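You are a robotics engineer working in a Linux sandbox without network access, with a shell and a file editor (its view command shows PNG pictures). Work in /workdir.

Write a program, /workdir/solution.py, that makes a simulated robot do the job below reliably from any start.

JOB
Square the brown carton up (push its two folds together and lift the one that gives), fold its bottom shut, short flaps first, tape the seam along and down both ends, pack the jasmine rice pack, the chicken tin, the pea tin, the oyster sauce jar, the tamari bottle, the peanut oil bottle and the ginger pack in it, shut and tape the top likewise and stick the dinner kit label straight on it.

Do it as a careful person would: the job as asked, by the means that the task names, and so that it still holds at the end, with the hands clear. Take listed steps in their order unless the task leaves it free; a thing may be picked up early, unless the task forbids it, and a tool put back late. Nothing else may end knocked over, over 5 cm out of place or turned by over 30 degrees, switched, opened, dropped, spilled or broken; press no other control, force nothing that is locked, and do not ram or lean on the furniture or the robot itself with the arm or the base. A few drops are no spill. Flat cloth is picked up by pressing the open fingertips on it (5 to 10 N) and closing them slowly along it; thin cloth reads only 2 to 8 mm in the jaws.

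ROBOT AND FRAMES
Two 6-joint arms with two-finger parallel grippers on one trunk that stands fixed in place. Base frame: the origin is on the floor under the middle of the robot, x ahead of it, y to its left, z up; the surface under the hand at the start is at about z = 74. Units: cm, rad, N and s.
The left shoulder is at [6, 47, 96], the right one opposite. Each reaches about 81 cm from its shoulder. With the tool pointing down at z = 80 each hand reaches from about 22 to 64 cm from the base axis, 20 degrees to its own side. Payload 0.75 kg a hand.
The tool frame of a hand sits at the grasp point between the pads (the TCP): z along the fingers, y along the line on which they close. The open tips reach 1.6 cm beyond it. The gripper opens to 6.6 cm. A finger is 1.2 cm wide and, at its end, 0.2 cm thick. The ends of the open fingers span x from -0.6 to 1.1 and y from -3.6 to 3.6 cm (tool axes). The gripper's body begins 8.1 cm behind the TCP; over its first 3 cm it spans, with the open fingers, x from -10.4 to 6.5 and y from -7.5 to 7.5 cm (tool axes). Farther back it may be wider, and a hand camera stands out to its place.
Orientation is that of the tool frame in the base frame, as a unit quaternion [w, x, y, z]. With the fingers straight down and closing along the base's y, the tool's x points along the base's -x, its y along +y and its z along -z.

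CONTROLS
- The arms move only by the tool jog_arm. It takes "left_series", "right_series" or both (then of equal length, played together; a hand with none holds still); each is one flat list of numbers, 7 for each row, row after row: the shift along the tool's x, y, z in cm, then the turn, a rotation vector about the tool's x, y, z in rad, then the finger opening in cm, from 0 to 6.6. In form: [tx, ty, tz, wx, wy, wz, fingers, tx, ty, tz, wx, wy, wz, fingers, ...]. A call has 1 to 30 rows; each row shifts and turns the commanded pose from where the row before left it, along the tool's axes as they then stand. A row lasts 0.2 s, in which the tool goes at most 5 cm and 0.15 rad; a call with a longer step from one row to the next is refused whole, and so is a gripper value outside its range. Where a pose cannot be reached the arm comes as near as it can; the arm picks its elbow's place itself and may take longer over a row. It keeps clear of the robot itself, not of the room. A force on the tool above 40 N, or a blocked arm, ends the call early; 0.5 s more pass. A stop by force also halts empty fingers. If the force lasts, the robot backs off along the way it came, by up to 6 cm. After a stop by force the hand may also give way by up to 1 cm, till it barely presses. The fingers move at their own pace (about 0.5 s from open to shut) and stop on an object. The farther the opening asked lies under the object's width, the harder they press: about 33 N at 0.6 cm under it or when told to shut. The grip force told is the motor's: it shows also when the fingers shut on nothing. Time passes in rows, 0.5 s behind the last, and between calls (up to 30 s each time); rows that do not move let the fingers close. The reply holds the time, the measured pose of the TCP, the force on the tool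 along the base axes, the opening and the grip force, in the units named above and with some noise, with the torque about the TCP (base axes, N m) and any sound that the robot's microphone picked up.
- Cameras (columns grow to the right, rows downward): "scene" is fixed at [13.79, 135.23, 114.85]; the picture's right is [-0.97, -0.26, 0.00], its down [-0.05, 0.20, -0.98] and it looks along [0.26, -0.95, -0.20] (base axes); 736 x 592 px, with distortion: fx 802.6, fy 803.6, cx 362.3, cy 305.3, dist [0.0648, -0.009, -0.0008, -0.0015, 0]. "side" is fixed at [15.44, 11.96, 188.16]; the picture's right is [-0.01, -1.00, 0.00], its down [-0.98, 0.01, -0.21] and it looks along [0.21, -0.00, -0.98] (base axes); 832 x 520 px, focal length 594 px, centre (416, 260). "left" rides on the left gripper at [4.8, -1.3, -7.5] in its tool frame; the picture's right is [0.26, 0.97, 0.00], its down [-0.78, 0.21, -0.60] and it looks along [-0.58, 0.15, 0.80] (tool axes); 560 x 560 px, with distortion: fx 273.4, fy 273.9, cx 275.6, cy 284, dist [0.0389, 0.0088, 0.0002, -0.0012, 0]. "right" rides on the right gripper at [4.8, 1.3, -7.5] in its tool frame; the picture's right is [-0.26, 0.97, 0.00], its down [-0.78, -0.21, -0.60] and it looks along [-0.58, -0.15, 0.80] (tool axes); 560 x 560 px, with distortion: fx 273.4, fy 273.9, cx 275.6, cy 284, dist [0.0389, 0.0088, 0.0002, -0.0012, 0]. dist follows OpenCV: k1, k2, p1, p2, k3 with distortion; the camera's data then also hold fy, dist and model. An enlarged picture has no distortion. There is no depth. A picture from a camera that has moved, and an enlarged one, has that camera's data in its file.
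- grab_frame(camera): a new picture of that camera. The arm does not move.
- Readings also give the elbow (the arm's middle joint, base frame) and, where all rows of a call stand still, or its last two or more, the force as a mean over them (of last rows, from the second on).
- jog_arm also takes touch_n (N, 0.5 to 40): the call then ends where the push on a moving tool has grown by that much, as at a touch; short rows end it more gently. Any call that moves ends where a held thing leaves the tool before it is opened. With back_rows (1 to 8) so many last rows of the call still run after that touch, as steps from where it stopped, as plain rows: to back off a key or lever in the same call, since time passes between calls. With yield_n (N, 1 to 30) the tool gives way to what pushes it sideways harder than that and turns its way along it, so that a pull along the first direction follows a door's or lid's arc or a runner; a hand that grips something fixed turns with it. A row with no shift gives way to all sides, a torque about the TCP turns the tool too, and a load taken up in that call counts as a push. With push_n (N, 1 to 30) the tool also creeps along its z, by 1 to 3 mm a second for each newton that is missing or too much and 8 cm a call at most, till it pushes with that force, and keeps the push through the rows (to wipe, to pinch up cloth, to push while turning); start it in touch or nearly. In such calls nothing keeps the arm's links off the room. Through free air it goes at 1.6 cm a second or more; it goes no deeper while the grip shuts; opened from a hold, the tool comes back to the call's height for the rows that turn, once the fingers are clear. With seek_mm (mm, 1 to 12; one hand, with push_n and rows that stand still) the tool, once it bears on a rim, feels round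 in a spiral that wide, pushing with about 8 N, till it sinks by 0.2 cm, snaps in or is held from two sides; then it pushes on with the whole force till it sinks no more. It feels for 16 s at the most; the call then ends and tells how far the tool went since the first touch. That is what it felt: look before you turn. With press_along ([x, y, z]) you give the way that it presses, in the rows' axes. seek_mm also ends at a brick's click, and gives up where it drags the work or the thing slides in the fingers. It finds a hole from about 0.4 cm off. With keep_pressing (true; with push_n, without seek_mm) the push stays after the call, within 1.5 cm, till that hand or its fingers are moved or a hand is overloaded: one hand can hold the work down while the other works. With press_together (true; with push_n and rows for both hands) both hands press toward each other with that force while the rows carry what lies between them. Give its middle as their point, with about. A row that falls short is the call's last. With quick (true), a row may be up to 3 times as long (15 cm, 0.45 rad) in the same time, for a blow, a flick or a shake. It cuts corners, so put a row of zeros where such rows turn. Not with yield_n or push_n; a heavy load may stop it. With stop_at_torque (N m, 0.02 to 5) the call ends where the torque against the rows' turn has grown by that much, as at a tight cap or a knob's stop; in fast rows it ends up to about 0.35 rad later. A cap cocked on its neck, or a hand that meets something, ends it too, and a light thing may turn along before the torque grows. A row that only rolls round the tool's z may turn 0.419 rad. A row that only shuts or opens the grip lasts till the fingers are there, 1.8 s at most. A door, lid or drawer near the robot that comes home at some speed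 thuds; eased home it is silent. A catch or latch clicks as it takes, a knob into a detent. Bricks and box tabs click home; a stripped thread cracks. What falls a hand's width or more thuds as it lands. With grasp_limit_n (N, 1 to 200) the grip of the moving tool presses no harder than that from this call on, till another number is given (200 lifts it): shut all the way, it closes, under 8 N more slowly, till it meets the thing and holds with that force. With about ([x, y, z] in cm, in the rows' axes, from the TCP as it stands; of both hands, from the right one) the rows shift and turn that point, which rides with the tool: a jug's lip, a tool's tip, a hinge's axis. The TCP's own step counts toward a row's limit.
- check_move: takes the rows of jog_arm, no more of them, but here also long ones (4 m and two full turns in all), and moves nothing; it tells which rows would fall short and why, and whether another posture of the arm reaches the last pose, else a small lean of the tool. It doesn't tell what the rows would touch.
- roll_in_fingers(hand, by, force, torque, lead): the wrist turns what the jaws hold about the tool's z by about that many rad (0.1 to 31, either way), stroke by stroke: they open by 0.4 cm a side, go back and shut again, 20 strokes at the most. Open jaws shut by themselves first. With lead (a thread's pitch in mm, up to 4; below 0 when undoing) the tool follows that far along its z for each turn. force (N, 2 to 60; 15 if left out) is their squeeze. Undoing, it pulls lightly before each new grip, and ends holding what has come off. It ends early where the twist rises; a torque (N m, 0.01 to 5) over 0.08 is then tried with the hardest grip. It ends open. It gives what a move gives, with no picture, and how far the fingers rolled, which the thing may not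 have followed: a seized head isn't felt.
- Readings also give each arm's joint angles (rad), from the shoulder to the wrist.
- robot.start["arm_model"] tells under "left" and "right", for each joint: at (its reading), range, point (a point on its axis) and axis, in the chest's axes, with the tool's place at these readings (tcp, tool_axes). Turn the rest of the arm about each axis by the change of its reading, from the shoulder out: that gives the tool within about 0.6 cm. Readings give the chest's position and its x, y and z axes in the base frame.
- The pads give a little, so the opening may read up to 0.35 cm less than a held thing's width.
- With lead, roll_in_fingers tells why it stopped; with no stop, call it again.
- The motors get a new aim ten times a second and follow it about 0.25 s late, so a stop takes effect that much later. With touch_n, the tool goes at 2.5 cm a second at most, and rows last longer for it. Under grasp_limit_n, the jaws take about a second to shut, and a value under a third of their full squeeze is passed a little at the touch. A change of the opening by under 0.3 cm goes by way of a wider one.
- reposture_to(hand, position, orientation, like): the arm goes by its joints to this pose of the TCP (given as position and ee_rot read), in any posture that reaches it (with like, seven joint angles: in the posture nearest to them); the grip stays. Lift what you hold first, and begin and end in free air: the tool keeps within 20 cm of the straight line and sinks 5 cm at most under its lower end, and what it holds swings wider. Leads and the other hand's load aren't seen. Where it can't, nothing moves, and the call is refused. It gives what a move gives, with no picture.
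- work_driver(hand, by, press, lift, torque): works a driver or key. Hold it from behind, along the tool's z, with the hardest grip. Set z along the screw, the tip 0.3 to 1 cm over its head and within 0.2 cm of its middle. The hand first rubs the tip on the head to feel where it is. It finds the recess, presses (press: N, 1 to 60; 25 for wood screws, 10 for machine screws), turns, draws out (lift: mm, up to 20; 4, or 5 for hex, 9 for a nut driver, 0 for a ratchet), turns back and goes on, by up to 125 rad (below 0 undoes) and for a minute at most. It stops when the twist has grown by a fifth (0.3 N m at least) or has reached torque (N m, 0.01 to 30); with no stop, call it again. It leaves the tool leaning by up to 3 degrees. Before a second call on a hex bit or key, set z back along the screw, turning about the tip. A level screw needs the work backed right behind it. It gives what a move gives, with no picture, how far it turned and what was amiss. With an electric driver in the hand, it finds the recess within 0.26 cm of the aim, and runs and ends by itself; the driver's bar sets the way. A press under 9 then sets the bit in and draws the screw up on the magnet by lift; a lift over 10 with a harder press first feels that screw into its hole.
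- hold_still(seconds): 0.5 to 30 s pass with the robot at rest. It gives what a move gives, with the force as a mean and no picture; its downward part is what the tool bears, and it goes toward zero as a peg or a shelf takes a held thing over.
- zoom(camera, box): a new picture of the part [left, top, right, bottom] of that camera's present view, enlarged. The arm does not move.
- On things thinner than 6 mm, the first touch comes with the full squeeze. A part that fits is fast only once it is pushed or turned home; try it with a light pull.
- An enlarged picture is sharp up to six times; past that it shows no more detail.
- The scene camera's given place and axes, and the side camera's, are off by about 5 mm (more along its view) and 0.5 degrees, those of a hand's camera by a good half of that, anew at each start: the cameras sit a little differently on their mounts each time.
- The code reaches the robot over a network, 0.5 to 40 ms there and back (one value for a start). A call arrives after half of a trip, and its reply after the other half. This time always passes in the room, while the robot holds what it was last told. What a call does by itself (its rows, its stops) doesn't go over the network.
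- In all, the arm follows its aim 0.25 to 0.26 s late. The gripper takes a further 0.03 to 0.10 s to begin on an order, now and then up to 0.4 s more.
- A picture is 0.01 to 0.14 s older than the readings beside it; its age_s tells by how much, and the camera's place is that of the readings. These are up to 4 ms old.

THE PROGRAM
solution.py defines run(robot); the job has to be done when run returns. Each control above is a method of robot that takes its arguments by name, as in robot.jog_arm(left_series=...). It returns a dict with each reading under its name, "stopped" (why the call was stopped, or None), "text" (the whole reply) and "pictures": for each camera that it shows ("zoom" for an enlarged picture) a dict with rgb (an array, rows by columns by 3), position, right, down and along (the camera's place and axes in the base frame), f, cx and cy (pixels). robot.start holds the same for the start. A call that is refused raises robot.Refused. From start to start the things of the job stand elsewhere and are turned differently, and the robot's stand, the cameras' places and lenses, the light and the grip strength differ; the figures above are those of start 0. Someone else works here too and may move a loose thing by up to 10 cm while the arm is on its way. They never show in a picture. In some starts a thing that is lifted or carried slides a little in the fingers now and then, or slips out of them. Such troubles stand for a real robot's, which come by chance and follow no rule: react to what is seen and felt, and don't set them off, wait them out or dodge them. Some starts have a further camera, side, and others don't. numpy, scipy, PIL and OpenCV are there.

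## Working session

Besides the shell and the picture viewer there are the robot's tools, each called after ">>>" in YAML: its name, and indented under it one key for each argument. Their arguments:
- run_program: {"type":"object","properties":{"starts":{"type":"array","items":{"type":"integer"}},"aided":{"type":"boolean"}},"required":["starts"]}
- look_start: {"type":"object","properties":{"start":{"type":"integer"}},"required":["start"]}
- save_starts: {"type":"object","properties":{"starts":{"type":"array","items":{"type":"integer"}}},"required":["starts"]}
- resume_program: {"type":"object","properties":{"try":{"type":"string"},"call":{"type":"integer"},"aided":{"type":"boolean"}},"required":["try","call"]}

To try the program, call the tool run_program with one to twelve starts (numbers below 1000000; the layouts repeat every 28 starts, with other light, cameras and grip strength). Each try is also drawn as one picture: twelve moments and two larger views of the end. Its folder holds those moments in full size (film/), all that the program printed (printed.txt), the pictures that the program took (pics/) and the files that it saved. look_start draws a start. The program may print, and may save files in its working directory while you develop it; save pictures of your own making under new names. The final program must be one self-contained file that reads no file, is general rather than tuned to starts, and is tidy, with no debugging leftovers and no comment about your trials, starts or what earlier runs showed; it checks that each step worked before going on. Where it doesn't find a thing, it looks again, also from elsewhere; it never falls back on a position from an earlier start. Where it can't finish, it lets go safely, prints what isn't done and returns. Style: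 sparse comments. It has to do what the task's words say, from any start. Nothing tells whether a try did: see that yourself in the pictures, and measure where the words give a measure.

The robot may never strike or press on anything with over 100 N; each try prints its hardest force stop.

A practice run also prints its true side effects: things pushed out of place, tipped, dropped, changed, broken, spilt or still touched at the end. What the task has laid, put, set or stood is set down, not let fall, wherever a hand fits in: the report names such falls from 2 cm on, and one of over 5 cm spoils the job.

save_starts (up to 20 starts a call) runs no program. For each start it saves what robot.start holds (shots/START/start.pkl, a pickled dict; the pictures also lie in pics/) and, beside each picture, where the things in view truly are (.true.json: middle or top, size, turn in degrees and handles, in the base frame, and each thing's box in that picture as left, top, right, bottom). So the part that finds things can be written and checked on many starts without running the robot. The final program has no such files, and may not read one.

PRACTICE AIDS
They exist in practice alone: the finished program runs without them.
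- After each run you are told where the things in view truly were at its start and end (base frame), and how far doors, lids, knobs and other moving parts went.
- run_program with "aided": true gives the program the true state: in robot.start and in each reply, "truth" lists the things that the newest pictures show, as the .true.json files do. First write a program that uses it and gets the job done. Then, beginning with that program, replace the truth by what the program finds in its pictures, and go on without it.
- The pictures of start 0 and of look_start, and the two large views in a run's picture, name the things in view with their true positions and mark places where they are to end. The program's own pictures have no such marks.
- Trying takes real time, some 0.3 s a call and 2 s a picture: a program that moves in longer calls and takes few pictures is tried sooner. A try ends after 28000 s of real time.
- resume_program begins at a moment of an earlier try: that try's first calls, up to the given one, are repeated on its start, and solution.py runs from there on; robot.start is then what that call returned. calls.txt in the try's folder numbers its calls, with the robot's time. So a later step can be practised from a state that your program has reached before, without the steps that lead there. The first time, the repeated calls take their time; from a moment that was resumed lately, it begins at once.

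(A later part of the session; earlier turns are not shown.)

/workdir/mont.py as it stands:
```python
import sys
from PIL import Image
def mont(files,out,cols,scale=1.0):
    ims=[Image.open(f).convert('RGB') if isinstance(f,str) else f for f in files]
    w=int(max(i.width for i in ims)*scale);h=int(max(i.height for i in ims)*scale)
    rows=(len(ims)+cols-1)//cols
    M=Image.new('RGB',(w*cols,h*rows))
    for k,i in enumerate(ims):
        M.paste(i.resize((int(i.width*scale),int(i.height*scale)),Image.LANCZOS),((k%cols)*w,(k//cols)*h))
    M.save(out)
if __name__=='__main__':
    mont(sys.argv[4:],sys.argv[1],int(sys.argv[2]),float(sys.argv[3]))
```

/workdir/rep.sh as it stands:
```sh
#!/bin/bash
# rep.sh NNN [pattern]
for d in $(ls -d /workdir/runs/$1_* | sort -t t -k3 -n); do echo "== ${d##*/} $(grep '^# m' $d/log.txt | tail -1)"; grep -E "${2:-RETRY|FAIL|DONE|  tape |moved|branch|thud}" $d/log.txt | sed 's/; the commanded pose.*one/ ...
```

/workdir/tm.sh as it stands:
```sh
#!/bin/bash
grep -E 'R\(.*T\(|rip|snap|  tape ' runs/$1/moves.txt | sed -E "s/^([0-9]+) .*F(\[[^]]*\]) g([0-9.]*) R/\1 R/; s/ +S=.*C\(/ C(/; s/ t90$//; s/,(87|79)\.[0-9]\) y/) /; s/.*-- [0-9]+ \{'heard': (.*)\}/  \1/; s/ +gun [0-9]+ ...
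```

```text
truly, at the start (base frame, cm): brown carton middle [39.7, 8.0, 74.2], turned -90.0 degrees; jasmine rice pack middle [58.8, 29.3, 78.4], turned -133.0 degrees; brown carton inside top [34.7, 8.0, 82.3], turned -90.0 degrees; chicken tin middle [58.4, 9.9, 77.0], turned 156.0 degrees; pea tin middle [57.4, 47.0, 77.7], turned 44.0 degrees; oyster sauce jar middle [32.5, 31.1, 77.3], turned 40.0 degrees; tamari bottle middle [41.8, 33.1, 78.5], turned -3.0 degrees; peanut oil bottle middle [44.5, 50.3, 78.0], turned 162.0 degrees; ginger pack middle [23.9, 29.5, 77.0], turned -174.0 degrees; dinner kit label middle [61.7, -31.0, 81.5], turned -90.0 degrees; brown carton back wall middle [39.7, -8.0, 75.1], turned to 178.0 degrees (shut 90.0, open 0.0); brown carton back bottom flap middle [30.1, -8.0, 75.1], turned to 0.0 degrees (shut 90.0, open 0.0); brown carton front bottom flap middle [30.1, 8.0, 74.2], turned to 0.0 degrees (shut 90.0, open 0.0); brown carton back top flap middle [49.3, -8.0, 75.1], turned to 0.0 degrees (shut 90.0, open 0.0); brown carton left wall middle [39.7, 11.0, 74.8], turned to 2.0 degrees (shut 90.0, open 0.0); brown carton left bottom flap middle [30.5, 11.0, 74.8], turned to 0.0 degrees (shut 90.0, open 0.0)
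truly, at the end (base frame, cm): brown carton middle [42.5, 5.4, 79.7], turned -32.0 degrees; jasmine rice pack middle [30.7, 0.5, 79.1], turned 148.0 degrees; brown carton inside top [38.2, -1.5, 74.8], turned -32.0 degrees; chicken tin middle [44.7, -2.2, 77.7], turned 12.0 degrees; pea tin middle [41.9, -8.2, 78.4], turned -1.0 degrees; oyster sauce jar middle [38.4, -2.6, 77.8], turned -94.0 degrees; tamari bottle middle [33.5, 5.4, 79.2], turned -8.0 degrees; peanut oil bottle middle [34.5, -5.2, 78.3], turned 38.0 degrees; ginger pack middle [39.7, 3.7, 77.3], turned 58.0 degrees; dinner kit label middle [35.7, -4.3, 85.5], turned -122.0 degrees; red tape gun middle [41.0, -34.3, 76.9], turned 10.0 degrees; knob bezel middle [36.7, 63.7, 74.4], turned -90.0 degrees; stove knob middle [44.7, 64.2, 75.4], turned -60.0 degrees; igniter cap middle [52.2, 64.2, 75.5], turned -90.0 degrees; brown carton back top flap middle [35.6, -4.7, 85.3], turned to 90.2 degrees (shut 90.0, open 0.0); label feeder middle [64.3, -31.0, 77.7], turned -90.0 degrees
truly, parts that move: brown carton back wall turns from 90 (shut) to 0 (open) degrees: 178 at the start, 87.3 to 178 on the way, 88 at the end; brown carton back bottom flap turns from 90 (shut) to 0 (open) degrees: 0 at the start, -9.3 to 90.4 on the way, 90 at the end; brown carton front bottom flap turns from 90 (shut) to 0 (open) degrees: 0 at the start, -4.5 to 90.4 on the way, 90 at the end; brown carton back top flap turns from 90 (shut) to 0 (open) degrees: 0 at the start, -113.4 to 90.3 on the way, 90.2 at the end; brown carton left wall turns from 90 (shut) to 0 (open) degrees: 2 at the start, 2 to 135 on the way, 92 at the end; brown carton left bottom flap turns from 90 (shut) to 0 (open) degrees: 0 at the start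, -2.4 to 151.7 on the way, 89.8 at the end; brown carton left top flap turns from 90 (shut) to 0 (open) degrees: 0 at the start, -120.5 to 100.1 on the way, 89.9 at the end; brown carton front top flap turns from 90 (shut) to 0 (open) degrees: 0 at the start, -115.3 to 90.3 on the way, 90.2 at the end

start 49: the program ran to its end; ended at 1094 s after 639 calls; force stops 0; side effects: none; picture: runs/078_start49/film.png
truly, at the start (base frame, cm): brown carton middle [41.2, 9.5, 74.2], turned -60.0 degrees; jasmine rice pack middle [42.6, 35.3, 78.4], turned 139.0 degrees; brown carton inside top [36.9, 7.0, 82.3], turned -60.0 degrees; chicken tin middle [60.9, 9.0, 77.0], turned -11.0 degrees; pea tin middle [52.7, 30.3, 77.7], turned 137.0 degrees; oyster sauce jar middle [66.0, 30.8, 77.3], turned -105.0 degrees; tamari bottle middle [33.9, 47.6, 78.5], turned -128.0 degrees; peanut oil bottle middle [35.6, 26.5, 78.0], turned 121.0 degrees; ginger pack middle [28.4, 39.0, 77.0], turned 32.0 degrees; dinner kit label middle [71.8, -31.7, 81.5], turned -51.0 degrees; brown carton front bottom flap middle [32.9, 4.7, 74.2], turned to 0.0 degrees (shut 90.0, open 0.0); brown carton left bottom flap middle [31.7, 7.5, 74.8], turned to 0.0 degrees (shut 90.0, open 0.0); brown carton back bottom flap middle [40.9, -9.1, 75.1], turned to 0.0 degrees (shut 90.0, open 0.0); brown carton left wall middle [39.7, 12.1, 74.8], turned to 2.0 degrees (shut 90.0, open 0.0); brown carton back wall middle [49.2, -4.3, 75.1], turned to 178.0 degrees (shut 90.0, open 0.0); brown carton left top flap middle [47.7, 16.8, 74.8], turned to 0.0 degrees (shut 90.0, open 0.0)
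truly, at the end (base frame, cm): brown carton middle [40.5, 6.1, 79.7], turned -31.0 degrees; jasmine rice pack middle [28.7, 1.0, 79.1], turned 149.0 degrees; chicken tin middle [42.4, -1.4, 77.7], turned 127.0 degrees; pea tin middle [40.1, -7.4, 78.4], turned 115.0 degrees; oyster sauce jar middle [36.5, -2.1, 77.8], turned -111.0 degrees; tamari bottle middle [31.7, 6.1, 79.2], turned -149.0 degrees; peanut oil bottle middle [32.3, -4.6, 78.3], turned 30.0 degrees; ginger pack middle [37.2, 3.9, 77.3], turned -122.0 degrees; dinner kit label middle [33.0, -4.5, 85.5], turned -122.0 degrees; red tape gun middle [44.3, -38.4, 76.9], turned -14.0 degrees; knob bezel middle [36.7, 63.7, 74.4], turned -90.0 degrees; igniter cap middle [52.2, 64.2, 75.5], turned -90.0 degrees; brown carton back top flap middle [33.6, -4.2, 85.3], turned to 90.2 degrees (shut 90.0, open 0.0); brown carton back wall middle [31.5, -7.7, 79.7], turned to 88.1 degrees (shut 90.0, open 0.0); knob bezel middle [36.7, 71.7, 74.4], turned -90.0 degrees; brown carton right top flap middle [42.2, -4.4, 84.9], turned to 89.9 degrees (shut 90.0, open 0.0)
truly, parts that move: brown carton front bottom flap turns from 90 (shut) to 0 (open) degrees: 0 at the start, -2.2 to 90.4 on the way, 90 at the end; brown carton left bottom flap turns from 90 (shut) to 0 (open) degrees: 0 at the start, -5.8 to 153.7 on the way, 89.7 at the end; brown carton back bottom flap turns from 90 (shut) to 0 (open) degrees: 0 at the start, -5.6 to 90.6 on the way, 90 at the end; brown carton left wall turns from 90 (shut) to 0 (open) degrees: 2 at the start, 2 to 135 on the way, 91.9 at the end; brown carton back wall turns from 90 (shut) to 0 (open) degrees: 178 at the start, 87 to 178 on the way, 88.1 at the end; brown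 carton left top flap turns from 90 (shut) to 0 (open) degrees: 0 at the start, -102.4 to 99 on the way, 89.9 at the end; brown carton front top flap turns from 90 (shut) to 0 (open) degrees: 0 at the start, -114 to 90.3 on the way, 90.2 at the end; brown carton back top flap turns from 90 (shut) to 0 (open) degrees: 0 at the start, -116.1 to 90.5 on the way, 90.2 at the end

start 50: the program ran to its end; ended at 1095 s after 656 calls; force stops 0; side effects: none; picture: runs/078_start50/film.png
truly, at the start (base frame, cm): brown carton middle [45.3, -6.1, 74.2], turned -82.0 degrees; jasmine rice pack middle [55.2, 29.1, 78.4], turned -14.0 degrees; brown carton inside top [40.4, -6.8, 82.3], turned -82.0 degrees; chicken tin middle [60.7, 36.9, 77.0], turned -178.0 degrees; pea tin middle [41.2, 31.5, 77.7], turned 104.0 degrees; oyster sauce jar middle [30.0, 16.0, 77.3], turned 8.0 degrees; tamari bottle middle [31.2, 30.1, 78.5], turned 166.0 degrees; peanut oil bottle middle [47.3, 21.7, 78.0], turned -125.0 degrees; ginger pack middle [30.7, 37.3, 77.0], turned 100.0 degrees; dinner kit label middle [64.7, -37.3, 81.5], turned -98.0 degrees; brown carton left bottom flap middle [35.8, -4.4, 74.8], turned to 0.0 degrees (shut 90.0, open 0.0); brown carton front bottom flap middle [35.8, -7.5, 74.2], turned to 0.0 degrees (shut 90.0, open 0.0); brown carton left wall middle [44.9, -3.1, 74.8], turned to 2.0 degrees (shut 90.0, open 0.0); brown carton back bottom flap middle [38.0, -23.3, 75.1], turned to 0.0 degrees (shut 90.0, open 0.0); brown carton right bottom flap middle [38.8, -26.2, 74.5], turned to -0.0 degrees (shut 90.0, open 0.0); brown carton back wall middle [47.5, -22.0, 75.1], turned to 178.0 degrees (shut 90.0, open 0.0)
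truly, at the end (base frame, cm): brown carton middle [42.7, 4.8, 79.7], turned -32.0 degrees; jasmine rice pack middle [30.7, -0.2, 79.1], turned -33.0 degrees; brown carton inside top [38.3, -2.1, 74.8], turned -32.0 degrees; chicken tin middle [45.1, -2.7, 77.7], turned -132.0 degrees; pea tin middle [41.8, -8.6, 78.4], turned 90.0 degrees; oyster sauce jar middle [38.5, -3.2, 77.8], turned 56.0 degrees; tamari bottle middle [33.7, 5.0, 79.2], turned 176.0 degrees; peanut oil bottle middle [34.6, -5.8, 78.3], turned -98.0 degrees; ginger pack middle [39.7, 2.4, 77.3], turned 58.0 degrees; dinner kit label middle [35.7, -5.2, 85.5], turned -123.0 degrees; red tape gun middle [43.7, -46.7, 76.9], turned 5.0 degrees; knob bezel middle [36.7, 53.7, 74.4], turned -90.0 degrees; knob bezel middle [36.7, 61.7, 74.4], turned -90.0 degrees; igniter cap middle [52.2, 54.2, 75.5], turned -90.0 degrees; stove knob middle [44.7, 61.7, 75.4], turned -120.0 degrees; battery middle [52.7, 61.7, 76.9], turned -90.0 degrees
truly, parts that move: brown carton left bottom flap turns from 90 (shut) to 0 (open) degrees: 0 at the start, -3.3 to 148.6 on the way, 89.8 at the end; brown carton front bottom flap turns from 90 (shut) to 0 (open) degrees: 0 at the start, -2.6 to 90.3 on the way, 90 at the end; brown carton left wall turns from 90 (shut) to 0 (open) degrees: 2 at the start, 2 to 135 on the way, 92.1 at the end; brown carton back bottom flap turns from 90 (shut) to 0 (open) degrees: 0 at the start, -2.5 to 90.3 on the way, 90 at the end; brown carton right bottom flap turns from 90 (shut) to 0 (open) degrees: -0 at the start, -1.5 to 147.1 on the way, 89.7 at the end; brown carton back wall turns from 90 (shut) to 0 (open) degrees: 178 at the start, 84.8 to 178 on the way, 87.9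 at the end; brown carton right wall turns from 90 (shut) to 0 (open) degrees: 2 at the start, 2 to 135 on the way, 92.1 at the end; brown carton left top flap turns from 90 (shut) to 0 (open) degrees: 0 at the start, -118.3 to 98.5 on the way, 89.9 at the end

start 51: the program ran to its end; ended at 1137 s after 673 calls; force stops 0; side effects: none; picture: runs/078_start51/film.png
truly, at the start (base frame, cm): brown carton middle [35.9, -10.3, 74.2], turned -83.0 degrees; jasmine rice pack middle [58.3, 27.2, 78.4], turned -121.0 degrees; brown carton inside top [31.0, -10.9, 82.3], turned -83.0 degrees; chicken tin middle [35.0, 26.4, 77.0], turned -70.0 degrees; pea tin middle [58.9, 18.8, 77.7], turned 79.0 degrees; oyster sauce jar middle [61.4, 5.9, 77.3], turned -54.0 degrees; tamari bottle middle [44.1, 14.0, 78.5], turned -21.0 degrees; peanut oil bottle middle [51.3, 10.8, 78.0], turned -35.0 degrees; ginger pack middle [37.9, 7.1, 77.0], turned 152.0 degrees; dinner kit label middle [74.9, -42.5, 81.5], turned -107.0 degrees; brown carton left bottom flap middle [26.3, -8.4, 74.8], turned to 0.0 degrees (shut 90.0, open 0.0); brown carton front bottom flap middle [26.3, -11.5, 74.2], turned to 0.0 degrees (shut 90.0, open 0.0); brown carton left wall middle [35.5, -7.3, 74.8], turned to 2.0 degrees (shut 90.0, open 0.0); brown carton back bottom flap middle [28.2, -27.3, 75.1], turned to 0.0 degrees (shut 90.0, open 0.0); brown carton left top flap middle [44.7, -6.3, 74.8], turned to 0.0 degrees (shut 90.0, open 0.0); brown carton back wall middle [37.7, -26.2, 75.1], turned to 178.0 degrees (shut 90.0, open 0.0)
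truly, at the end (base frame, cm): brown carton middle [39.9, 6.4, 79.7], turned -32.0 degrees; jasmine rice pack middle [27.9, 1.5, 79.1], turned 147.0 degrees; brown carton inside top [35.6, -0.5, 74.8], turned -32.0 degrees; chicken tin middle [41.9, -1.1, 77.7], turned 94.0 degrees; pea tin middle [39.2, -6.8, 78.4], turned -107.0 degrees; oyster sauce jar middle [36.0, -1.7, 77.8], turned -87.0 degrees; tamari bottle middle [30.8, 6.5, 79.2], turned -3.0 degrees; peanut oil bottle middle [31.8, -4.0, 78.3], turned -120.0 degrees; ginger pack middle [36.8, 3.8, 77.3], turned 57.0 degrees; dinner kit label middle [32.8, -3.5, 85.5], turned -122.0 degrees; knob bezel middle [36.7, 48.7, 74.4], turned -90.0 degrees; red tape gun middle [45.3, -51.6, 76.9], turned 11.0 degrees; stove knob middle [44.7, 49.2, 75.4], turned -60.0 degrees; knob bezel middle [36.7, 56.7, 74.4], turned -90.0 degrees; stove knob middle [44.7, 56.7, 75.4], turned -120.0 degrees; igniter cap middle [52.2, 49.2, 75.5], turned -90.0 degrees
truly, parts that move: brown carton left bottom flap turns from 90 (shut) to 0 (open) degrees: 0 at the start, -4.5 to 153.7 on the way, 89.7 at the end; brown carton front bottom flap turns from 90 (shut) to 0 (open) degrees: 0 at the start, -5 to 90.4 on the way, 90 at the end; brown carton left wall turns from 90 (shut) to 0 (open) degrees: 2 at the start, 2 to 135 on the way, 92.1 at the end; brown carton back bottom flap turns from 90 (shut) to 0 (open) degrees: 0 at the start, -5 to 90.4 on the way, 90 at the end; brown carton left top flap turns from 90 (shut) to 0 (open) degrees: 0 at the start, -102.2 to 97.7 on the way, 89.9 at the end; brown carton back wall turns from 90 (shut) to 0 (open) degrees: 178 at the start, 86.8 to 178 on the way, 87.9 at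 the end; brown carton back top flap turns from 90 (shut) to 0 (open) degrees: 0 at the start, -115.3 to 90.3 on the way, 90.2 at the end; brown carton front top flap turns from 90 (shut) to 0 (open) degrees: 0 at the start, -112.3 to 90.3 on the way, 90.2 at the end

start 54: the program ran to its end; ended at 660 s after 397 calls; force stops 0; side effects: none; picture: runs/078_start54/film.png
truly, at the start (base frame, cm): brown carton middle [44.7, 8.0, 74.2], turned -90.0 degrees; jasmine rice pack middle [31.3, 38.6, 78.4], turned 162.0 degrees; brown carton inside top [39.7, 8.0, 82.3], turned -90.0 degrees; chicken tin middle [53.1, 30.5, 77.0], turned 168.0 degrees; pea tin middle [63.1, 13.4, 77.7], turned 106.0 degrees; oyster sauce jar middle [35.6, 47.8, 77.3], turned -118.0 degrees; tamari bottle middle [61.1, 44.0, 78.5], turned 158.0 degrees; peanut oil bottle middle [52.9, 22.9, 78.0], turned 94.0 degrees; ginger pack middle [38.9, 40.2, 77.0], turned 29.0 degrees; dinner kit label middle [66.7, -31.0, 81.5], turned -90.0 degrees; brown carton back bottom flap middle [35.1, -8.0, 75.1], turned to 0.0 degrees (shut 90.0, open 0.0); brown carton front bottom flap middle [35.1, 8.0, 74.2], turned to 0.0 degrees (shut 90.0, open 0.0); brown carton left bottom flap middle [35.5, 11.0, 74.8], turned to 0.0 degrees (shut 90.0, open 0.0); brown carton back wall middle [44.7, -8.0, 75.1], turned to 178.0 degrees (shut 90.0, open 0.0); brown carton left wall middle [44.7, 11.0, 74.8], turned to 2.0 degrees (shut 90.0, open 0.0); brown carton left top flap middle [53.9, 11.0, 74.8], turned to 0.0 degrees (shut 90.0, open 0.0)
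truly, at the end (base frame, cm): brown carton middle [31.5, 26.8, 87.6], turned -177.0 degrees; jasmine rice pack middle [31.3, 38.6, 78.4], turned 162.0 degrees; brown carton inside top [31.9, 18.6, 92.6], turned -177.0 degrees; chicken tin middle [42.7, 49.8, 77.0], turned -148.0 degrees; pea tin middle [52.0, 50.2, 77.7], turned 169.0 degrees; oyster sauce jar middle [35.6, 47.8, 77.3], turned -118.0 degrees; tamari bottle middle [61.1, 44.0, 78.5], turned 158.0 degrees; peanut oil bottle middle [59.2, 49.9, 78.0], turned 89.0 degrees; ginger pack middle [54.6, 40.7, 77.0], turned -8.0 degrees; dinner kit label middle [66.7, -31.0, 81.5], turned -90.0 degrees; brown carton front bottom flap middle [31.7, 22.7, 93.2], turned to 90.2 degrees (shut 90.0, open 0.0); brown carton left bottom flap middle [39.3, 18.8, 92.8], turned to 89.9 degrees (shut 90.0, open 0.0); brown carton back wall middle [33.0, 10.5, 87.6], turned to 87.8 degrees (shut 90.0, open 0.0); brown carton right bottom flap middle [25.1, 18.4, 92.8], turned to 89.9 degrees (shut 90.0, open 0.0); brown carton back bottom flap middle [32.8, 14.5, 93.2], turned to 90.1 degrees (shut 90.0, open 0.0); brown carton right wall middle [21.1, 18.0, 87.6], turned to 92.2 degrees (shut 90.0, open 0.0)
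truly, parts that move: brown carton back bottom flap turns from 90 (shut) to 0 (open) degrees: 0 at the start, -6.5 to 90.4 on the way, 90.1 at the end; brown carton front bottom flap turns from 90 (shut) to 0 (open) degrees: 0 at the start, -1.5 to 90.3 on the way, 90.2 at the end; brown carton left bottom flap turns from 90 (shut) to 0 (open) degrees: 0 at the start, -4 to 146.7 on the way, 89.9 at the end; brown carton back wall turns from 90 (shut) to 0 (open) degrees: 178 at the start, 87.7 to 178 on the way, 87.8 at the end; brown carton left wall turns from 90 (shut) to 0 (open) degrees: 2 at the start, 2 to 135 on the way, 92.2 at the end; brown carton left top flap turns from 90 (shut) to 0 (open) degrees: 0 at the start, 0 to 0 on the way, 0 at the end; brown carton front top flap turns from 90 (shut) to 0 (open) degrees: 0 at the start, 0 to 0 on the way, 0 at the end; brown carton right bottom flap turns from 90 (shut) to 0 (open) degrees: -0 at the start, -0.5 to 147.5 on the way, 89.9 at the end
the carton does not look as it should

start 39: the program ran to its end; ended at 1187 s after 707 calls; force stops 0; side effects: none; picture: runs/078_start39/film.png
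truly, at the start (base frame, cm): brown carton middle [44.7, 3.0, 74.2], turned -90.0 degrees; jasmine rice pack middle [63.1, 40.1, 78.4], turned 44.0 degrees; brown carton inside top [39.7, 3.0, 82.3], turned -90.0 degrees; chicken tin middle [67.0, 31.3, 77.0], turned -23.0 degrees; pea tin middle [49.8, 39.2, 77.7], turned -85.0 degrees; oyster sauce jar middle [44.4, 18.0, 77.3], turned 44.0 degrees; tamari bottle middle [32.7, 41.6, 78.5], turned -122.0 degrees; peanut oil bottle middle [66.8, 15.3, 78.0], turned 63.0 degrees; ginger pack middle [28.3, 33.0, 77.0], turned -78.0 degrees; dinner kit label middle [66.7, -36.0, 81.5], turned -90.0 degrees; brown carton front bottom flap middle [35.1, 3.0, 74.2], turned to 0.0 degrees (shut 90.0, open 0.0); brown carton left bottom flap middle [35.5, 6.0, 74.8], turned to 0.0 degrees (shut 90.0, open 0.0); brown carton back bottom flap middle [35.1, -13.0, 75.1], turned to 0.0 degrees (shut 90.0, open 0.0); brown carton left wall middle [44.7, 6.0, 74.8], turned to 2.0 degrees (shut 90.0, open 0.0); brown carton back wall middle [44.7, -13.0, 75.1], turned to 178.0 degrees (shut 90.0, open 0.0); brown carton right bottom flap middle [35.5, -16.0, 74.5], turned to -0.0 degrees (shut 90.0, open 0.0)
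truly, at the end (base frame, cm): brown carton middle [41.1, 6.2, 79.7], turned -32.0 degrees; jasmine rice pack middle [28.5, 1.7, 79.1], turned 146.0 degrees; brown carton inside top [36.7, -0.7, 74.8], turned -32.0 degrees; chicken tin middle [43.4, -1.4, 77.7], turned -3.0 degrees; pea tin middle [40.5, -7.1, 78.4], turned -100.0 degrees; tamari bottle middle [32.3, 6.3, 79.2], turned -135.0 degrees; peanut oil bottle middle [33.1, -4.6, 78.3], turned -40.0 degrees; ginger pack middle [37.8, 4.0, 77.3], turned -123.0 degrees; dinner kit label middle [33.8, -3.5, 85.5], turned -122.0 degrees; red tape gun middle [45.6, -38.9, 76.9], turned 9.0 degrees; knob bezel middle [41.7, 58.7, 74.4], turned -90.0 degrees; stove knob middle [49.7, 59.2, 75.4], turned -60.0 degrees; knob bezel middle [41.7, 66.7, 74.4], turned -90.0 degrees; igniter cap middle [57.2, 59.2, 75.5], turned -90.0 degrees; stove knob middle [49.7, 66.7, 75.4], turned -120.0 degrees; brown carton back top flap middle [34.1, -3.9, 85.3], turned to 90.2 degrees (shut 90.0, open 0.0)
truly, parts that move: brown carton front bottom flap turns from 90 (shut) to 0 (open) degrees: 0 at the start, -2 to 90.3 on the way, 90 at the end; brown carton left bottom flap turns from 90 (shut) to 0 (open) degrees: 0 at the start, -4.4 to 148.6 on the way, 89.7 at the end; brown carton back bottom flap turns from 90 (shut) to 0 (open) degrees: 0 at the start, -5.2 to 90.3 on the way, 90 at the end; brown carton left wall turns from 90 (shut) to 0 (open) degrees: 2 at the start, 2 to 135 on the way, 91.8 at the end; brown carton back wall turns from 90 (shut) to 0 (open) degrees: 178 at the start, 85.9 to 178 on the way, 88.2 at the end; brown carton right bottom flap turns from 90 (shut) to 0 (open) degrees: -0 at the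 start, -0 to 147.3 on the way, 89.7 at the end; brown carton left top flap turns from 90 (shut) to 0 (open) degrees: 0 at the start, -102.3 to 97.9 on the way, 89.9 at the end; brown carton front top flap turns from 90 (shut) to 0 (open) degrees: 0 at the start, -113.3 to 90.3 on the way, 90.2 at the end

start 40: the program ran to its end; ended at 1102 s after 656 calls; force stops 0; side effects: none; picture: runs/078_start40/film.png
truly, at the start (base frame, cm): brown carton middle [43.2, 0.4, 74.2], turned -70.0 degrees; jasmine rice pack middle [60.5, 17.8, 78.4], turned 102.0 degrees; brown carton inside top [38.5, -1.2, 82.3], turned -70.0 degrees; chicken tin middle [54.0, 27.3, 77.0], turned 166.0 degrees; pea tin middle [44.6, 33.9, 77.7], turned -151.0 degrees; oyster sauce jar middle [49.0, 17.7, 77.3], turned -156.0 degrees; tamari bottle middle [39.9, 26.1, 78.5], turned 100.0 degrees; peanut oil bottle middle [60.7, 38.3, 78.0], turned -9.0 degrees; ginger pack middle [35.2, 17.7, 77.0], turned -177.0 degrees; dinner kit label middle [74.3, -35.0, 81.5], turned -101.0 degrees; brown carton front bottom flap middle [34.1, -2.8, 74.2], turned to 0.0 degrees (shut 90.0, open 0.0); brown carton left bottom flap middle [33.5, 0.1, 74.8], turned to 0.0 degrees (shut 90.0, open 0.0); brown carton back bottom flap middle [39.6, -17.9, 75.1], turned to 0.0 degrees (shut 90.0, open 0.0); brown carton left wall middle [42.2, 3.3, 74.8], turned to 2.0 degrees (shut 90.0, open 0.0); brown carton right bottom flap middle [40.9, -20.6, 74.5], turned to -0.0 degrees (shut 90.0, open 0.0); brown carton back wall middle [48.6, -14.6, 75.1], turned to 178.0 degrees (shut 90.0, open 0.0)
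truly, at the end (base frame, cm): brown carton middle [42.9, 4.6, 79.7], turned -32.0 degrees; jasmine rice pack middle [30.9, -0.4, 79.1], turned 147.0 degrees; chicken tin middle [45.3, -3.3, 77.7], turned -97.0 degrees; pea tin middle [42.4, -8.9, 78.4], turned 117.0 degrees; oyster sauce jar middle [39.0, -3.7, 77.8], turned -163.0 degrees; tamari bottle middle [34.0, 4.6, 79.2], turned 108.0 degrees; peanut oil bottle middle [35.0, -6.0, 78.3], turned -89.0 degrees; ginger pack middle [39.8, 2.4, 77.3], turned -121.0 degrees; dinner kit label middle [36.0, -5.3, 85.5], turned -122.0 degrees; red tape gun middle [51.6, -45.5, 76.9], turned 3.0 degrees; knob bezel middle [46.7, 53.7, 74.4], turned -90.0 degrees; stove knob middle [54.7, 54.2, 75.4], turned -60.0 degrees; knob bezel middle [46.7, 61.7, 74.4], turned -90.0 degrees; brown carton back top flap middle [36.1, -5.6, 85.3], turned to 90.2 degrees (shut 90.0, open 0.0); stove knob middle [54.7, 61.7, 75.4], turned -120.0 degrees; brown carton back wall middle [33.9, -9.0, 79.7], turned to 88.5 degrees (shut 90.0, open 0.0)
truly, parts that move: brown carton front bottom flap turns from 90 (shut) to 0 (open) degrees: 0 at the start, -4.4 to 90.4 on the way, 90.1 at the end; brown carton left bottom flap turns from 90 (shut) to 0 (open) degrees: 0 at the start, -4.3 to 154.5 on the way, 89.7 at the end; brown carton back bottom flap turns from 90 (shut) to 0 (open) degrees: 0 at the start, -9.2 to 90.5 on the way, 90 at the end; brown carton left wall turns from 90 (shut) to 0 (open) degrees: 2 at the start, 2 to 135 on the way, 91.5 at the end; brown carton right bottom flap turns from 90 (shut) to 0 (open) degrees: -0 at the start, -0 to 153 on the way, 89.8 at the end; brown carton back wall turns from 90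 (shut) to 0 (open) degrees: 178 at the start, 86.9 to 178 on the way, 88.5 at the end; brown carton right wall turns from 90 (shut) to 0 (open) degrees: 2 at the start, 2 to 135 on the way, 91.5 at the end; brown carton left top flap turns from 90 (shut) to 0 (open) degrees: 0 at the start, -116.4 to 98.3 on the way, 89.9 at the end

start 41: the program ran to its end; ended at 343 s after 229 calls; force stops 0; side effects: none; picture: runs/078_start41/film.png
truly, at the start (base frame, cm): brown carton middle [33.9, 5.2, 74.2], turned -82.0 degrees; jasmine rice pack middle [57.8, 46.3, 78.4], turned 89.0 degrees; brown carton inside top [29.0, 4.5, 82.3], turned -82.0 degrees; chicken tin middle [32.9, 29.9, 77.0], turned -165.0 degrees; pea tin middle [54.9, 35.7, 77.7], turned -35.0 degrees; oyster sauce jar middle [41.5, 29.9, 77.3], turned -112.0 degrees; tamari bottle middle [41.5, 22.6, 78.5], turned -1.0 degrees; peanut oil bottle middle [37.7, 39.1, 78.0], turned -180.0 degrees; ginger pack middle [57.4, 21.2, 77.0], turned 21.0 degrees; dinner kit label middle [66.6, -30.0, 81.5], turned -83.0 degrees; brown carton back wall middle [36.2, -10.7, 75.1], turned to 178.0 degrees (shut 90.0, open 0.0); brown carton right wall middle [36.6, -13.7, 74.5], turned to 2.0 degrees (shut 90.0, open 0.0); brown carton back top flap middle [45.7, -9.3, 75.1], turned to 0.0 degrees (shut 90.0, open 0.0); brown carton back bottom flap middle [26.6, -12.0, 75.1], turned to 0.0 degrees (shut 90.0, open 0.0); brown carton left wall middle [33.5, 8.2, 74.8], turned to 2.0 degrees (shut 90.0, open 0.0); brown carton front top flap middle [43.4, 6.5, 74.2], turned to 0.0 degrees (shut 90.0, open 0.0)
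truly, at the end (base frame, cm): jasmine rice pack middle [57.8, 46.3, 78.4], turned 89.0 degrees; brown carton inside top [40.2, 21.3, 82.3], turned -87.0 degrees; chicken tin middle [25.0, 50.3, 77.0], turned 19.0 degrees; pea tin middle [34.2, 50.5, 77.7], turned 31.0 degrees; oyster sauce jar middle [43.0, 50.7, 77.3], turned -57.0 degrees; tamari bottle middle [50.5, 50.7, 78.5], turned 32.0 degrees; peanut oil bottle middle [29.8, 44.5, 78.0], turned -157.0 degrees; ginger pack middle [38.5, 44.2, 77.0], turned 175.0 degrees; dinner kit label middle [66.6, -30.0, 81.5], turned -83.0 degrees; brown carton left wall middle [45.0, 24.5, 74.8], turned to 2.0 degrees (shut 90.0, open 0.0); brown carton left bottom flap middle [35.7, 24.1, 74.8], turned to 0.0 degrees (shut 90.0, open 0.0); brown carton left top flap middle [54.2, 24.9, 74.8], turned to 0.0 degrees (shut 90.0, open 0.0); brown carton front bottom flap middle [35.5, 21.1, 74.2], turned to 0.1 degrees (shut 90.0, open 0.0); brown carton front top flap middle [54.7, 21.9, 74.2], turned to 0.1 degrees (shut 90.0, open 0.0); stove knob middle [44.7, 64.2, 75.4], turned -60.0 degrees; brown carton back wall middle [45.8, 5.5, 75.1], turned to 178.0 degrees (shut 90.0, open 0.0)
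truly, parts that move: brown carton back wall turns from 90 (shut) to 0 (open) degrees: 178 at the start, 178 to 178 on the way, 178 at the end; brown carton right wall turns from 90 (shut) to 0 (open) degrees: 2 at the start, 2 to 2 on the way, 2 at the end; brown carton back top flap turns from 90 (shut) to 0 (open) degrees: 0 at the start, 0 to 0 on the way, 0 at the end; brown carton back bottom flap turns from 90 (shut) to 0 (open) degrees: 0 at the start, 0 to 0 on the way, 0 at the end; brown carton left wall turns from 90 (shut) to 0 (open) degrees: 2 at the start, 2 to 2 on the way, 2 at the end; brown carton front top flap turns from 90 (shut) to 0 (open) degrees: 0 at the start, 0 to 0.1 on the way, 0.1 at the end; brown carton right top flap turns from 90 (shut) to 0 (open) degrees: -0 at the start, -0 to -0 on the way, 0 at the end; brown carton right bottom flap turns from 90 (shut) to 0 (open) degrees: -0 at the start, -0 to -0 on the way, 0 at the end
something slipped out of the fingers
the carton did not open
the right hand cannot work at [46.  6. 91.]
the right hand cannot work at [46.  6. 91.]
the right hand cannot work at [46.  6. 91.]
the right hand cannot work at [46.  6. 91.]

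start 53: the program ran to its end; ended at 1147 s after 666 calls; force stops 0; side effects: none; picture: runs/078_start53/film.png
truly, at the start (base frame, cm): brown carton middle [44.7, -7.0, 74.2], turned -90.0 degrees; jasmine rice pack middle [64.4, 27.4, 78.4], turned 118.0 degrees; brown carton inside top [39.7, -7.0, 82.3], turned -90.0 degrees; chicken tin middle [63.9, -11.4, 77.0], turned -88.0 degrees; pea tin middle [38.8, 35.1, 77.7], turned -72.0 degrees; oyster sauce jar middle [65.0, 10.1, 77.3], turned 180.0 degrees; tamari bottle middle [49.1, 14.5, 78.5], turned 167.0 degrees; peanut oil bottle middle [45.9, 34.7, 78.0], turned -69.0 degrees; ginger pack middle [29.8, 14.9, 77.0], turned 120.0 degrees; dinner kit label middle [66.7, -46.0, 81.5], turned -90.0 degrees; brown carton back bottom flap middle [35.1, -23.0, 75.1], turned to 0.0 degrees (shut 90.0, open 0.0); brown carton front bottom flap middle [35.1, -7.0, 74.2], turned to 0.0 degrees (shut 90.0, open 0.0); brown carton right bottom flap middle [35.5, -26.0, 74.5], turned to -0.0 degrees (shut 90.0, open 0.0); brown carton left bottom flap middle [35.5, -4.0, 74.8], turned to 0.0 degrees (shut 90.0, open 0.0); brown carton back wall middle [44.7, -23.0, 75.1], turned to 178.0 degrees (shut 90.0, open 0.0); brown carton left wall middle [44.7, -4.0, 74.8], turned to 2.0 degrees (shut 90.0, open 0.0)
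truly, at the end (base frame, cm): brown carton middle [41.4, 5.8, 79.7], turned -31.0 degrees; jasmine rice pack middle [29.8, 0.8, 79.1], turned 150.0 degrees; brown carton inside top [37.2, -1.1, 74.8], turned -31.0 degrees; chicken tin middle [44.1, -1.7, 77.7], turned -23.0 degrees; pea tin middle [41.5, -7.7, 78.4], turned -163.0 degrees; oyster sauce jar middle [37.8, -2.5, 77.8], turned -46.0 degrees; tamari bottle middle [32.6, 5.8, 79.2], turned -179.0 degrees; peanut oil bottle middle [33.7, -4.7, 78.3], turned -172.0 degrees; ginger pack middle [38.4, 3.5, 77.3], turned 60.0 degrees; dinner kit label middle [34.5, -4.7, 85.5], turned -122.0 degrees; red tape gun middle [45.8, -48.2, 76.9], turned 7.0 degrees; knob bezel middle [41.7, 48.7, 74.4], turned -90.0 degrees; stove knob middle [49.7, 49.2, 75.4], turned -60.0 degrees; knob bezel middle [41.7, 56.7, 74.4], turned -90.0 degrees; stove knob middle [49.7, 56.7, 75.4], turned -120.0 degrees; igniter cap middle [57.2, 49.2, 75.5], turned -90.0 degrees
truly, parts that move: brown carton back bottom flap turns from 90 (shut) to 0 (open) degrees: 0 at the start, -6.4 to 90.3 on the way, 90 at the end; brown carton front bottom flap turns from 90 (shut) to 0 (open) degrees: 0 at the start, -1.5 to 90.3 on the way, 90 at the end; brown carton right bottom flap turns from 90 (shut) to 0 (open) degrees: -0 at the start, -0.9 to 148.9 on the way, 89.7 at the end; brown carton left bottom flap turns from 90 (shut) to 0 (open) degrees: 0 at the start, -3.2 to 149.2 on the way, 89.7 at the end; brown carton back wall turns from 90 (shut) to 0 (open) degrees: 178 at the start, 84.5 to 178 on the way, 88.3 at the end; brown carton left wall turns from 90 (shut) to 0 (open) degrees: 2 at the start, 2 to 135 on the way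, 91.7 at the end; brown carton right wall turns from 90 (shut) to 0 (open) degrees: 2 at the start, 2 to 135 on the way, 91.7 at the end; brown carton back top flap turns from 90 (shut) to 0 (open) degrees: 0 at the start, -113.9 to 90.3 on the way, 90.2 at the end
```

```bash
cd /workdir; ./rep.sh 078 'RETRY|FAIL|  tape |branch|thud|!!|flaps.*False'; ./tm.sh 078_start28
```

```text
== 078_start28 # m7 call 241 t 409 real 737 fold the bottom
FAIL 7 tape the bottom Trouble('the tape does not stick') [('attempt', 1952), ('tape', 1824), ('run_gun', 1782), ('require', 21)]
== 078_start33 # m21 call 673 t 1114 real 2023 stick the label on
  tape 325 [1.0, 1.0, 1.0]
  tape 624 [1.0, 1.0, 1.0]
== 078_start39 # m21 call 707 t 1187 real 2387 stick the label on
  tape 272 [1.0, 1.0, 0.78]
   !! 507 stopped in row 2 (right hand): the arm was blocked
   !! 514 stopped in row 2 (right hand): the arm was blocked
  tape 579 [1.0, 1.0, 0.33]
  tape 657 [1.0, 1.0, 1.0]
== 078_start40 # m21 call 656 t 1102 real 2025 stick the label on
  tape 316 [1.0, 1.0, 1.0]
  tape 607 [1.0, 1.0, 1.0]
== 078_start41 # m3 call 193 t 288 real 487 lay the carton ready
   !! 98 stopped in row 4 (left hand): the held thing left the tool
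  RETRY 101 something slipped out of the fingers [('<lambda>', 1904), ('make_room', 1373), ('make_handy', 1266), ('set_aside', 1256), ('place', 1212)]
  RETRY 210 the carton did not open [('open_up', 1423)]
  RETRY 213 the right hand cannot work at [46.  6. 91.] [('open_up', 1406)]
  RETRY 218 the right hand cannot work at [46.  6. 91.] [('open_up', 1406)]
  RETRY 223 the right hand cannot work at [46.  6. 91.] [('open_up', 1406)]
FAIL 3 open the carton Trouble('the right hand cannot work at [46.  6. 91.]') [('attempt', 1952), ('open_up', 1406), ('reach', 612), ('require', 21)]
== 078_start44 # m21 call 730 t 1210 real 2211 stick the label on
   !! 192 stopped in row 2 (right hand): the force on the tool passed its limit at 40 N
  tape 374 [1.0, 1.0, 1.0]
  tape 679 [1.0, 1.0, 1.0]
== 078_start48 # m21 call 631 t 1097 real 1999 stick the label on
  tape 297 [1.0, 1.0, 1.0]
  tape 582 [1.0, 0.89, 1.0]
== 078_start49 # m21 call 639 t 1094 real 2117 stick the label on
  tape 299 [1.0, 1.0, 1.0]
  tape 588 [1.0, 1.0, 1.0]
== 078_start50 # m21 call 656 t 1095 real 2027 stick the label on
   branch 254 [-0.3  0.2  1.7 -2.8 -1.4 -0.5] [-0.  -0.1  1.7 -0.8  0.  -0.6]
  tape 324 [1.0, 1.0, 1.0]
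  tape 607 [1.0, 1.0, 1.0]
== 078_start51 # m21 call 673 t 1137 real 2225 stick the label on
  tape 313 [1.0, 1.0, 1.0]
  tape 624 [1.0, 0.89, 1.0]
== 078_start53 # m21 call 666 t 1147 real 2108 stick the label on
  tape 319 [1.0, 0.89, 1.0]
  tape 616 [1.0, 0.78, 1.0]
== 078_start54 # m7 call 228 t 385 real 749 fold the bottom
  tape 305 [1.0, 1.0, 0.33]
FAIL 7 tape the bottom Trouble('the carton does not look as it should') [('attempt', 1952), ('tape', 1825), ('tape_shares', 1804), ('measure', 1098), ('tries', 26)]

250 R(38.3,-19.5,-10.6)T(38.0,-18.6,-11.1)t93 C(42.5,6.0) 146
251 R(38.6,-19.1,7.0)T(38.6,-18.3,6.6)t93 C(42.5,6.0) 146
252 R(8.6,-0.0,4.8)T(8.7,1.2,4.5)t96 C(42.5,6.0) 146
 gauge 0.39  R(9.4,0.5,6.8)T(8.6,1.2,4.5)t96
255 R(8.9,0.1,4.2)T(8.3,0.8,1.9)t94 C(42.5,6.1) 146
 gauge 0.39  R(9.1,0.3,3.9)T(8.3,0.9,1.8)t94  rip
258 R(14.9,-0.3,-2.0)T(12.7,0.1,-2.0)t94 C(42.5,6.1) 146  rip
259 R(13.9,-0.7,-3.8)T(12.7,0.1,-6.2)t93 P2+4.1 C(42.3,5.9) 146
260 R(13.5,-0.9,-2.3)T(12.9,0.4,-6.9)t93 P4+6.1 C(42.2,5.9) 146
261 R(13.6,-0.9,-0.3)T(12.9,1.2,-5.0)t93 P6+4.2 C(41.9,5.7) 145
262 R(13.6,-0.8,0.1)T(12.7,1.3,-4.6)t92 P6+3.5 C(41.9,5.7) 145
263 R(13.7,-0.8,0.7)T(12.8,1.1,-4.0)t91 P6+2.9 C(41.8,5.7) 145  rip
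264 R(13.6,-0.8,2.0)T(12.7,1.1,-2.7)t91 P6+2.6 C(41.8,5.7) 145
265 R(14.2,-0.0,3.0)T(14.0,1.3,-1.2)t94 C(42.2,6.0) 145
266 R(9.5,0.0,3.7)T(12.0,1.4,1.1)t95 C(42.3,6.0) 145
 gauge 0.43  R(9.7,0.4,3.4)T(12.0,1.4,1.1)t95
269 R(10.2,-0.2,2.4)T(12.5,1.0,0.1)t94 C(42.3,6.0) 145
270 R(10.3,-0.7,0.8)T(12.5,0.4,-1.5)t93 P3-1.7 C(42.3,6.0) 145
271 R(10.4,-0.9,-0.6)T(12.6,0.1,-3.0)t92 P6-5.3 C(42.3,6.0) 145
272 R(10.3,-1.2,-1.8)T(12.8,-0.2,-4.2)t91 P8-6.5 C(42.3,6.0) 145  rip
273 R(9.5,-1.7,-3.2)T(12.8,-0.8,-5.5)t89 P8-7.9 C(42.3,6.0) 145
274 R(7.6,-1.8,-3.4)T(14.2,-0.8,-4.7)t86 P8-6.4 C(42.0,5.8) 145
275 R(6.4,-1.6,-2.3)T(13.7,-0.5,-2.2)t85 P8-0.9 C(42.0,5.7) 145
```

```bash
cd /workdir; grep -E '^2(4[4-9]|5[0-8]) |gun 25' runs/078_start28/moves.txt | sed 's/ S=.*//; s/tape:1824 //' | cut -c1-200; python3 mont.py /tmp/a.jpg 2 1.2 runs/078_start28/v_0254_gun.jpg runs/078_start33/$(ls runs/078_start33 | grep gun | head -1); grep -h "  gun" runs/078_*/log.txt | cut -c1-120 | awk 'NR%3==1' | head -30
```

```text
246 420.7 run_gun:1765 take_gun:1704 approach:1673 | r (45.4,-39.4,96.7) e(0.2,-0.2,-0.0) F[3, -1, 4] g6.55
247 423.0 run_gun:1765 take_gun:1707 | r (39.9,-37.1,76.7) e(-0.4,0.0,-0.0) F[2, -1, 2] g4.45
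248 424.2 run_gun:1765 take_gun:1710 | r (41.7,-36.7,76.7) e(0.2,0.1,0.0) F[-8, -2, 2] g3.16
249 425.1 run_gun:1765 take_gun:1711 | r (41.8,-36.7,76.7) e(0.3,0.1,0.0) F[-9, -2, 5] g2.25
250 429.3 run_gun:1765 take_gun:1717 | r (47.8,-36.0,96.5) e(-0.2,0.1,-0.2) F[10, 0, -10] g2.13 R(38.3,-19.5,-10.6)T(38.0,-18.6,-11.1)t93
251 430.9 run_gun:1765 take_gun:1719 | r (48.1,-35.9,113.9) e(0.1,0.2,0.2) F[1, 0, -10] g2.13 R(38.6,-19.1,7.0)T(38.6,-18.3,6.6)t93
252 433.4 run_gun:1766 swing:1751 | r (47.9,-7.7,115.4) e(-0.3,0.2,0.8) F[-8, -8, -5] g2.13 R(8.6,-0.0,4.8)T(8.7,1.2,4.5)t96
  gun 254 (-1.9,-0.0,0.0) (0.0,-1.2,-2.2) sup 0.39  R(9.4,0.5,6.8)T(8.6,1.2,4.5)t96
255 436.1 run_gun:1770 swing:1751 | r (48.1,-7.7,112.9) e(0.0,0.3,0.2) F[1, 1, 1] g2.13 R(8.9,0.1,4.2)T(8.3,0.8,1.9)t94
  gun 257 (-1.7,-0.0,-0.0) (0.2,-2.0,-2.6) sup 0.39  R(9.1,0.3,3.9)T(8.3,0.9,1.8)t94
258 441.4 run_gun:1772 swing:1751 | r (62.8,-18.4,95.9) e(0.3,-0.3,1.0) F[3, 0, -1] g2.13 R(14.9,-0.3,-2.0)T(12.7,0.1,-2.0)t94
  gun 254 (-1.9,-0.0,0.0) (0.0,-1.2,-2.2) sup 0.39  R(9.4,0.5,6.8)T(8.6,1.2,4.5)t96
  gun 267 (0.2,0.0,0.2) (0.0,-6.2,-0.3) sup 0.30  R(8.7,2.4,4.8)T(8.8,2.8,4.7)t99
  gun 552 (-0.4,0.1,0.2) (-0.4,-6.3,-0.9) sup 0.34  R(8.9,2.4,5.2)T(8.7,2.6,5.2)t99
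  gun 577 (-0.1,0.1,-0.0) (-0.9,-7.7,-2.0) sup 0.42  R(9.2,-0.0,3.6)T(8.5,0.0,3.5)t91
  gun 229 (0.2,0.4,1.6) (0.2,3.8,1.2) sup 0.44  R(9.4,0.2,3.9)T(10.4,0.5,4.0)t91
  gun 522 (-1.8,-0.4,-0.2) (-0.4,-5.0,-4.6) sup 0.41  R(9.5,0.2,3.5)T(7.9,0.4,1.5)t94
  gun 613 (0.4,0.1,-0.5) (-0.6,-7.9,-1.2) sup 0.42  R(9.4,0.7,3.8)T(9.4,0.9,3.8)t92
  gun 272 (0.4,-0.3,0.1) (0.5,-3.3,1.6) sup 0.43  R(9.2,-0.3,3.5)T(10.0,-0.1,3.4)t90
  gun 562 (0.1,-0.1,-0.6) (0.0,-5.1,0.3) sup 0.39  R(9.3,0.3,4.2)T(9.7,0.4,4.0)t93
  gun 319 (0.3,0.5,0.4) (0.7,-5.8,-1.5) sup 0.71  R(8.8,0.5,3.8)T(9.0,0.7,3.8)t91
  gun 624 (0.2,0.2,-0.6) (-1.1,-5.3,0.4) sup 0.79  R(8.8,0.2,3.6)T(9.3,0.3,3.5)t90
  gun 242 (0.0,-0.0,0.4) (0.3,-3.3,2.0) sup 0.41  R(9.0,0.1,3.9)T(9.8,0.7,3.6)t92
  gun 527 (0.0,-0.2,-0.3) (0.4,-3.5,-0.7) sup 0.43  R(9.2,-0.3,3.4)T(8.9,-0.1,3.3)t91
  gun 244 (0.1,0.1,0.2) (0.1,-4.4,0.9) sup 0.40  R(8.7,-0.1,3.8)T(8.8,0.3,3.7)t90
  gun 533 (0.2,-0.1,-0.5) (0.1,-4.8,0.4) sup 0.39  R(8.9,-0.0,3.5)T(8.7,-0.0,3.5)t91
  gun 269 (0.4,0.6,-0.5) (0.3,-5.5,-1.0) sup 0.54  R(8.8,-0.1,4.5)T(9.3,0.2,4.5)t91
  gun 552 (0.3,0.6,-0.9) (1.4,-7.0,-1.0) sup 0.56  R(8.7,0.0,3.8)T(9.1,0.4,3.8)t91
  gun 258 (0.6,0.6,0.2) (-0.3,-5.9,-1.7) sup 0.75  R(9.0,-0.0,3.9)T(8.8,0.0,3.9)t90
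  gun 546 (0.4,0.3,-0.8) (-0.4,-7.4,-1.4) sup 0.84  R(9.2,0.1,3.8)T(9.2,0.5,3.8)t90
  gun 579 (0.7,0.8,-0.8) (1.4,-11.3,-4.2) sup 0.76  R(9.5,0.1,4.0)T(9.3,0.3,3.9)t90
  gun 275 (0.2,0.6,-0.7) (1.5,-6.3,-2.3) sup 0.62  R(9.5,0.4,3.9)T(9.8,0.7,3.9)t91
  gun 571 (-0.1,0.6,-1.1) (2.9,-6.4,-1.5) sup 0.57  R(9.5,0.2,3.9)
  gun 255 (-1.5,0.2,1.0) (0.6,-3.8,-3.1) sup 0.29  R(9.3,1.2,3.7)T(8.9,2.2,1.7)t98
  gun 342 (-0.8,-0.0,0.0) (-0.1,-1.7,2.1) sup 0.25  R(8.8,-0.7,5.1)T(10.1,0.1,3.6)t90
```

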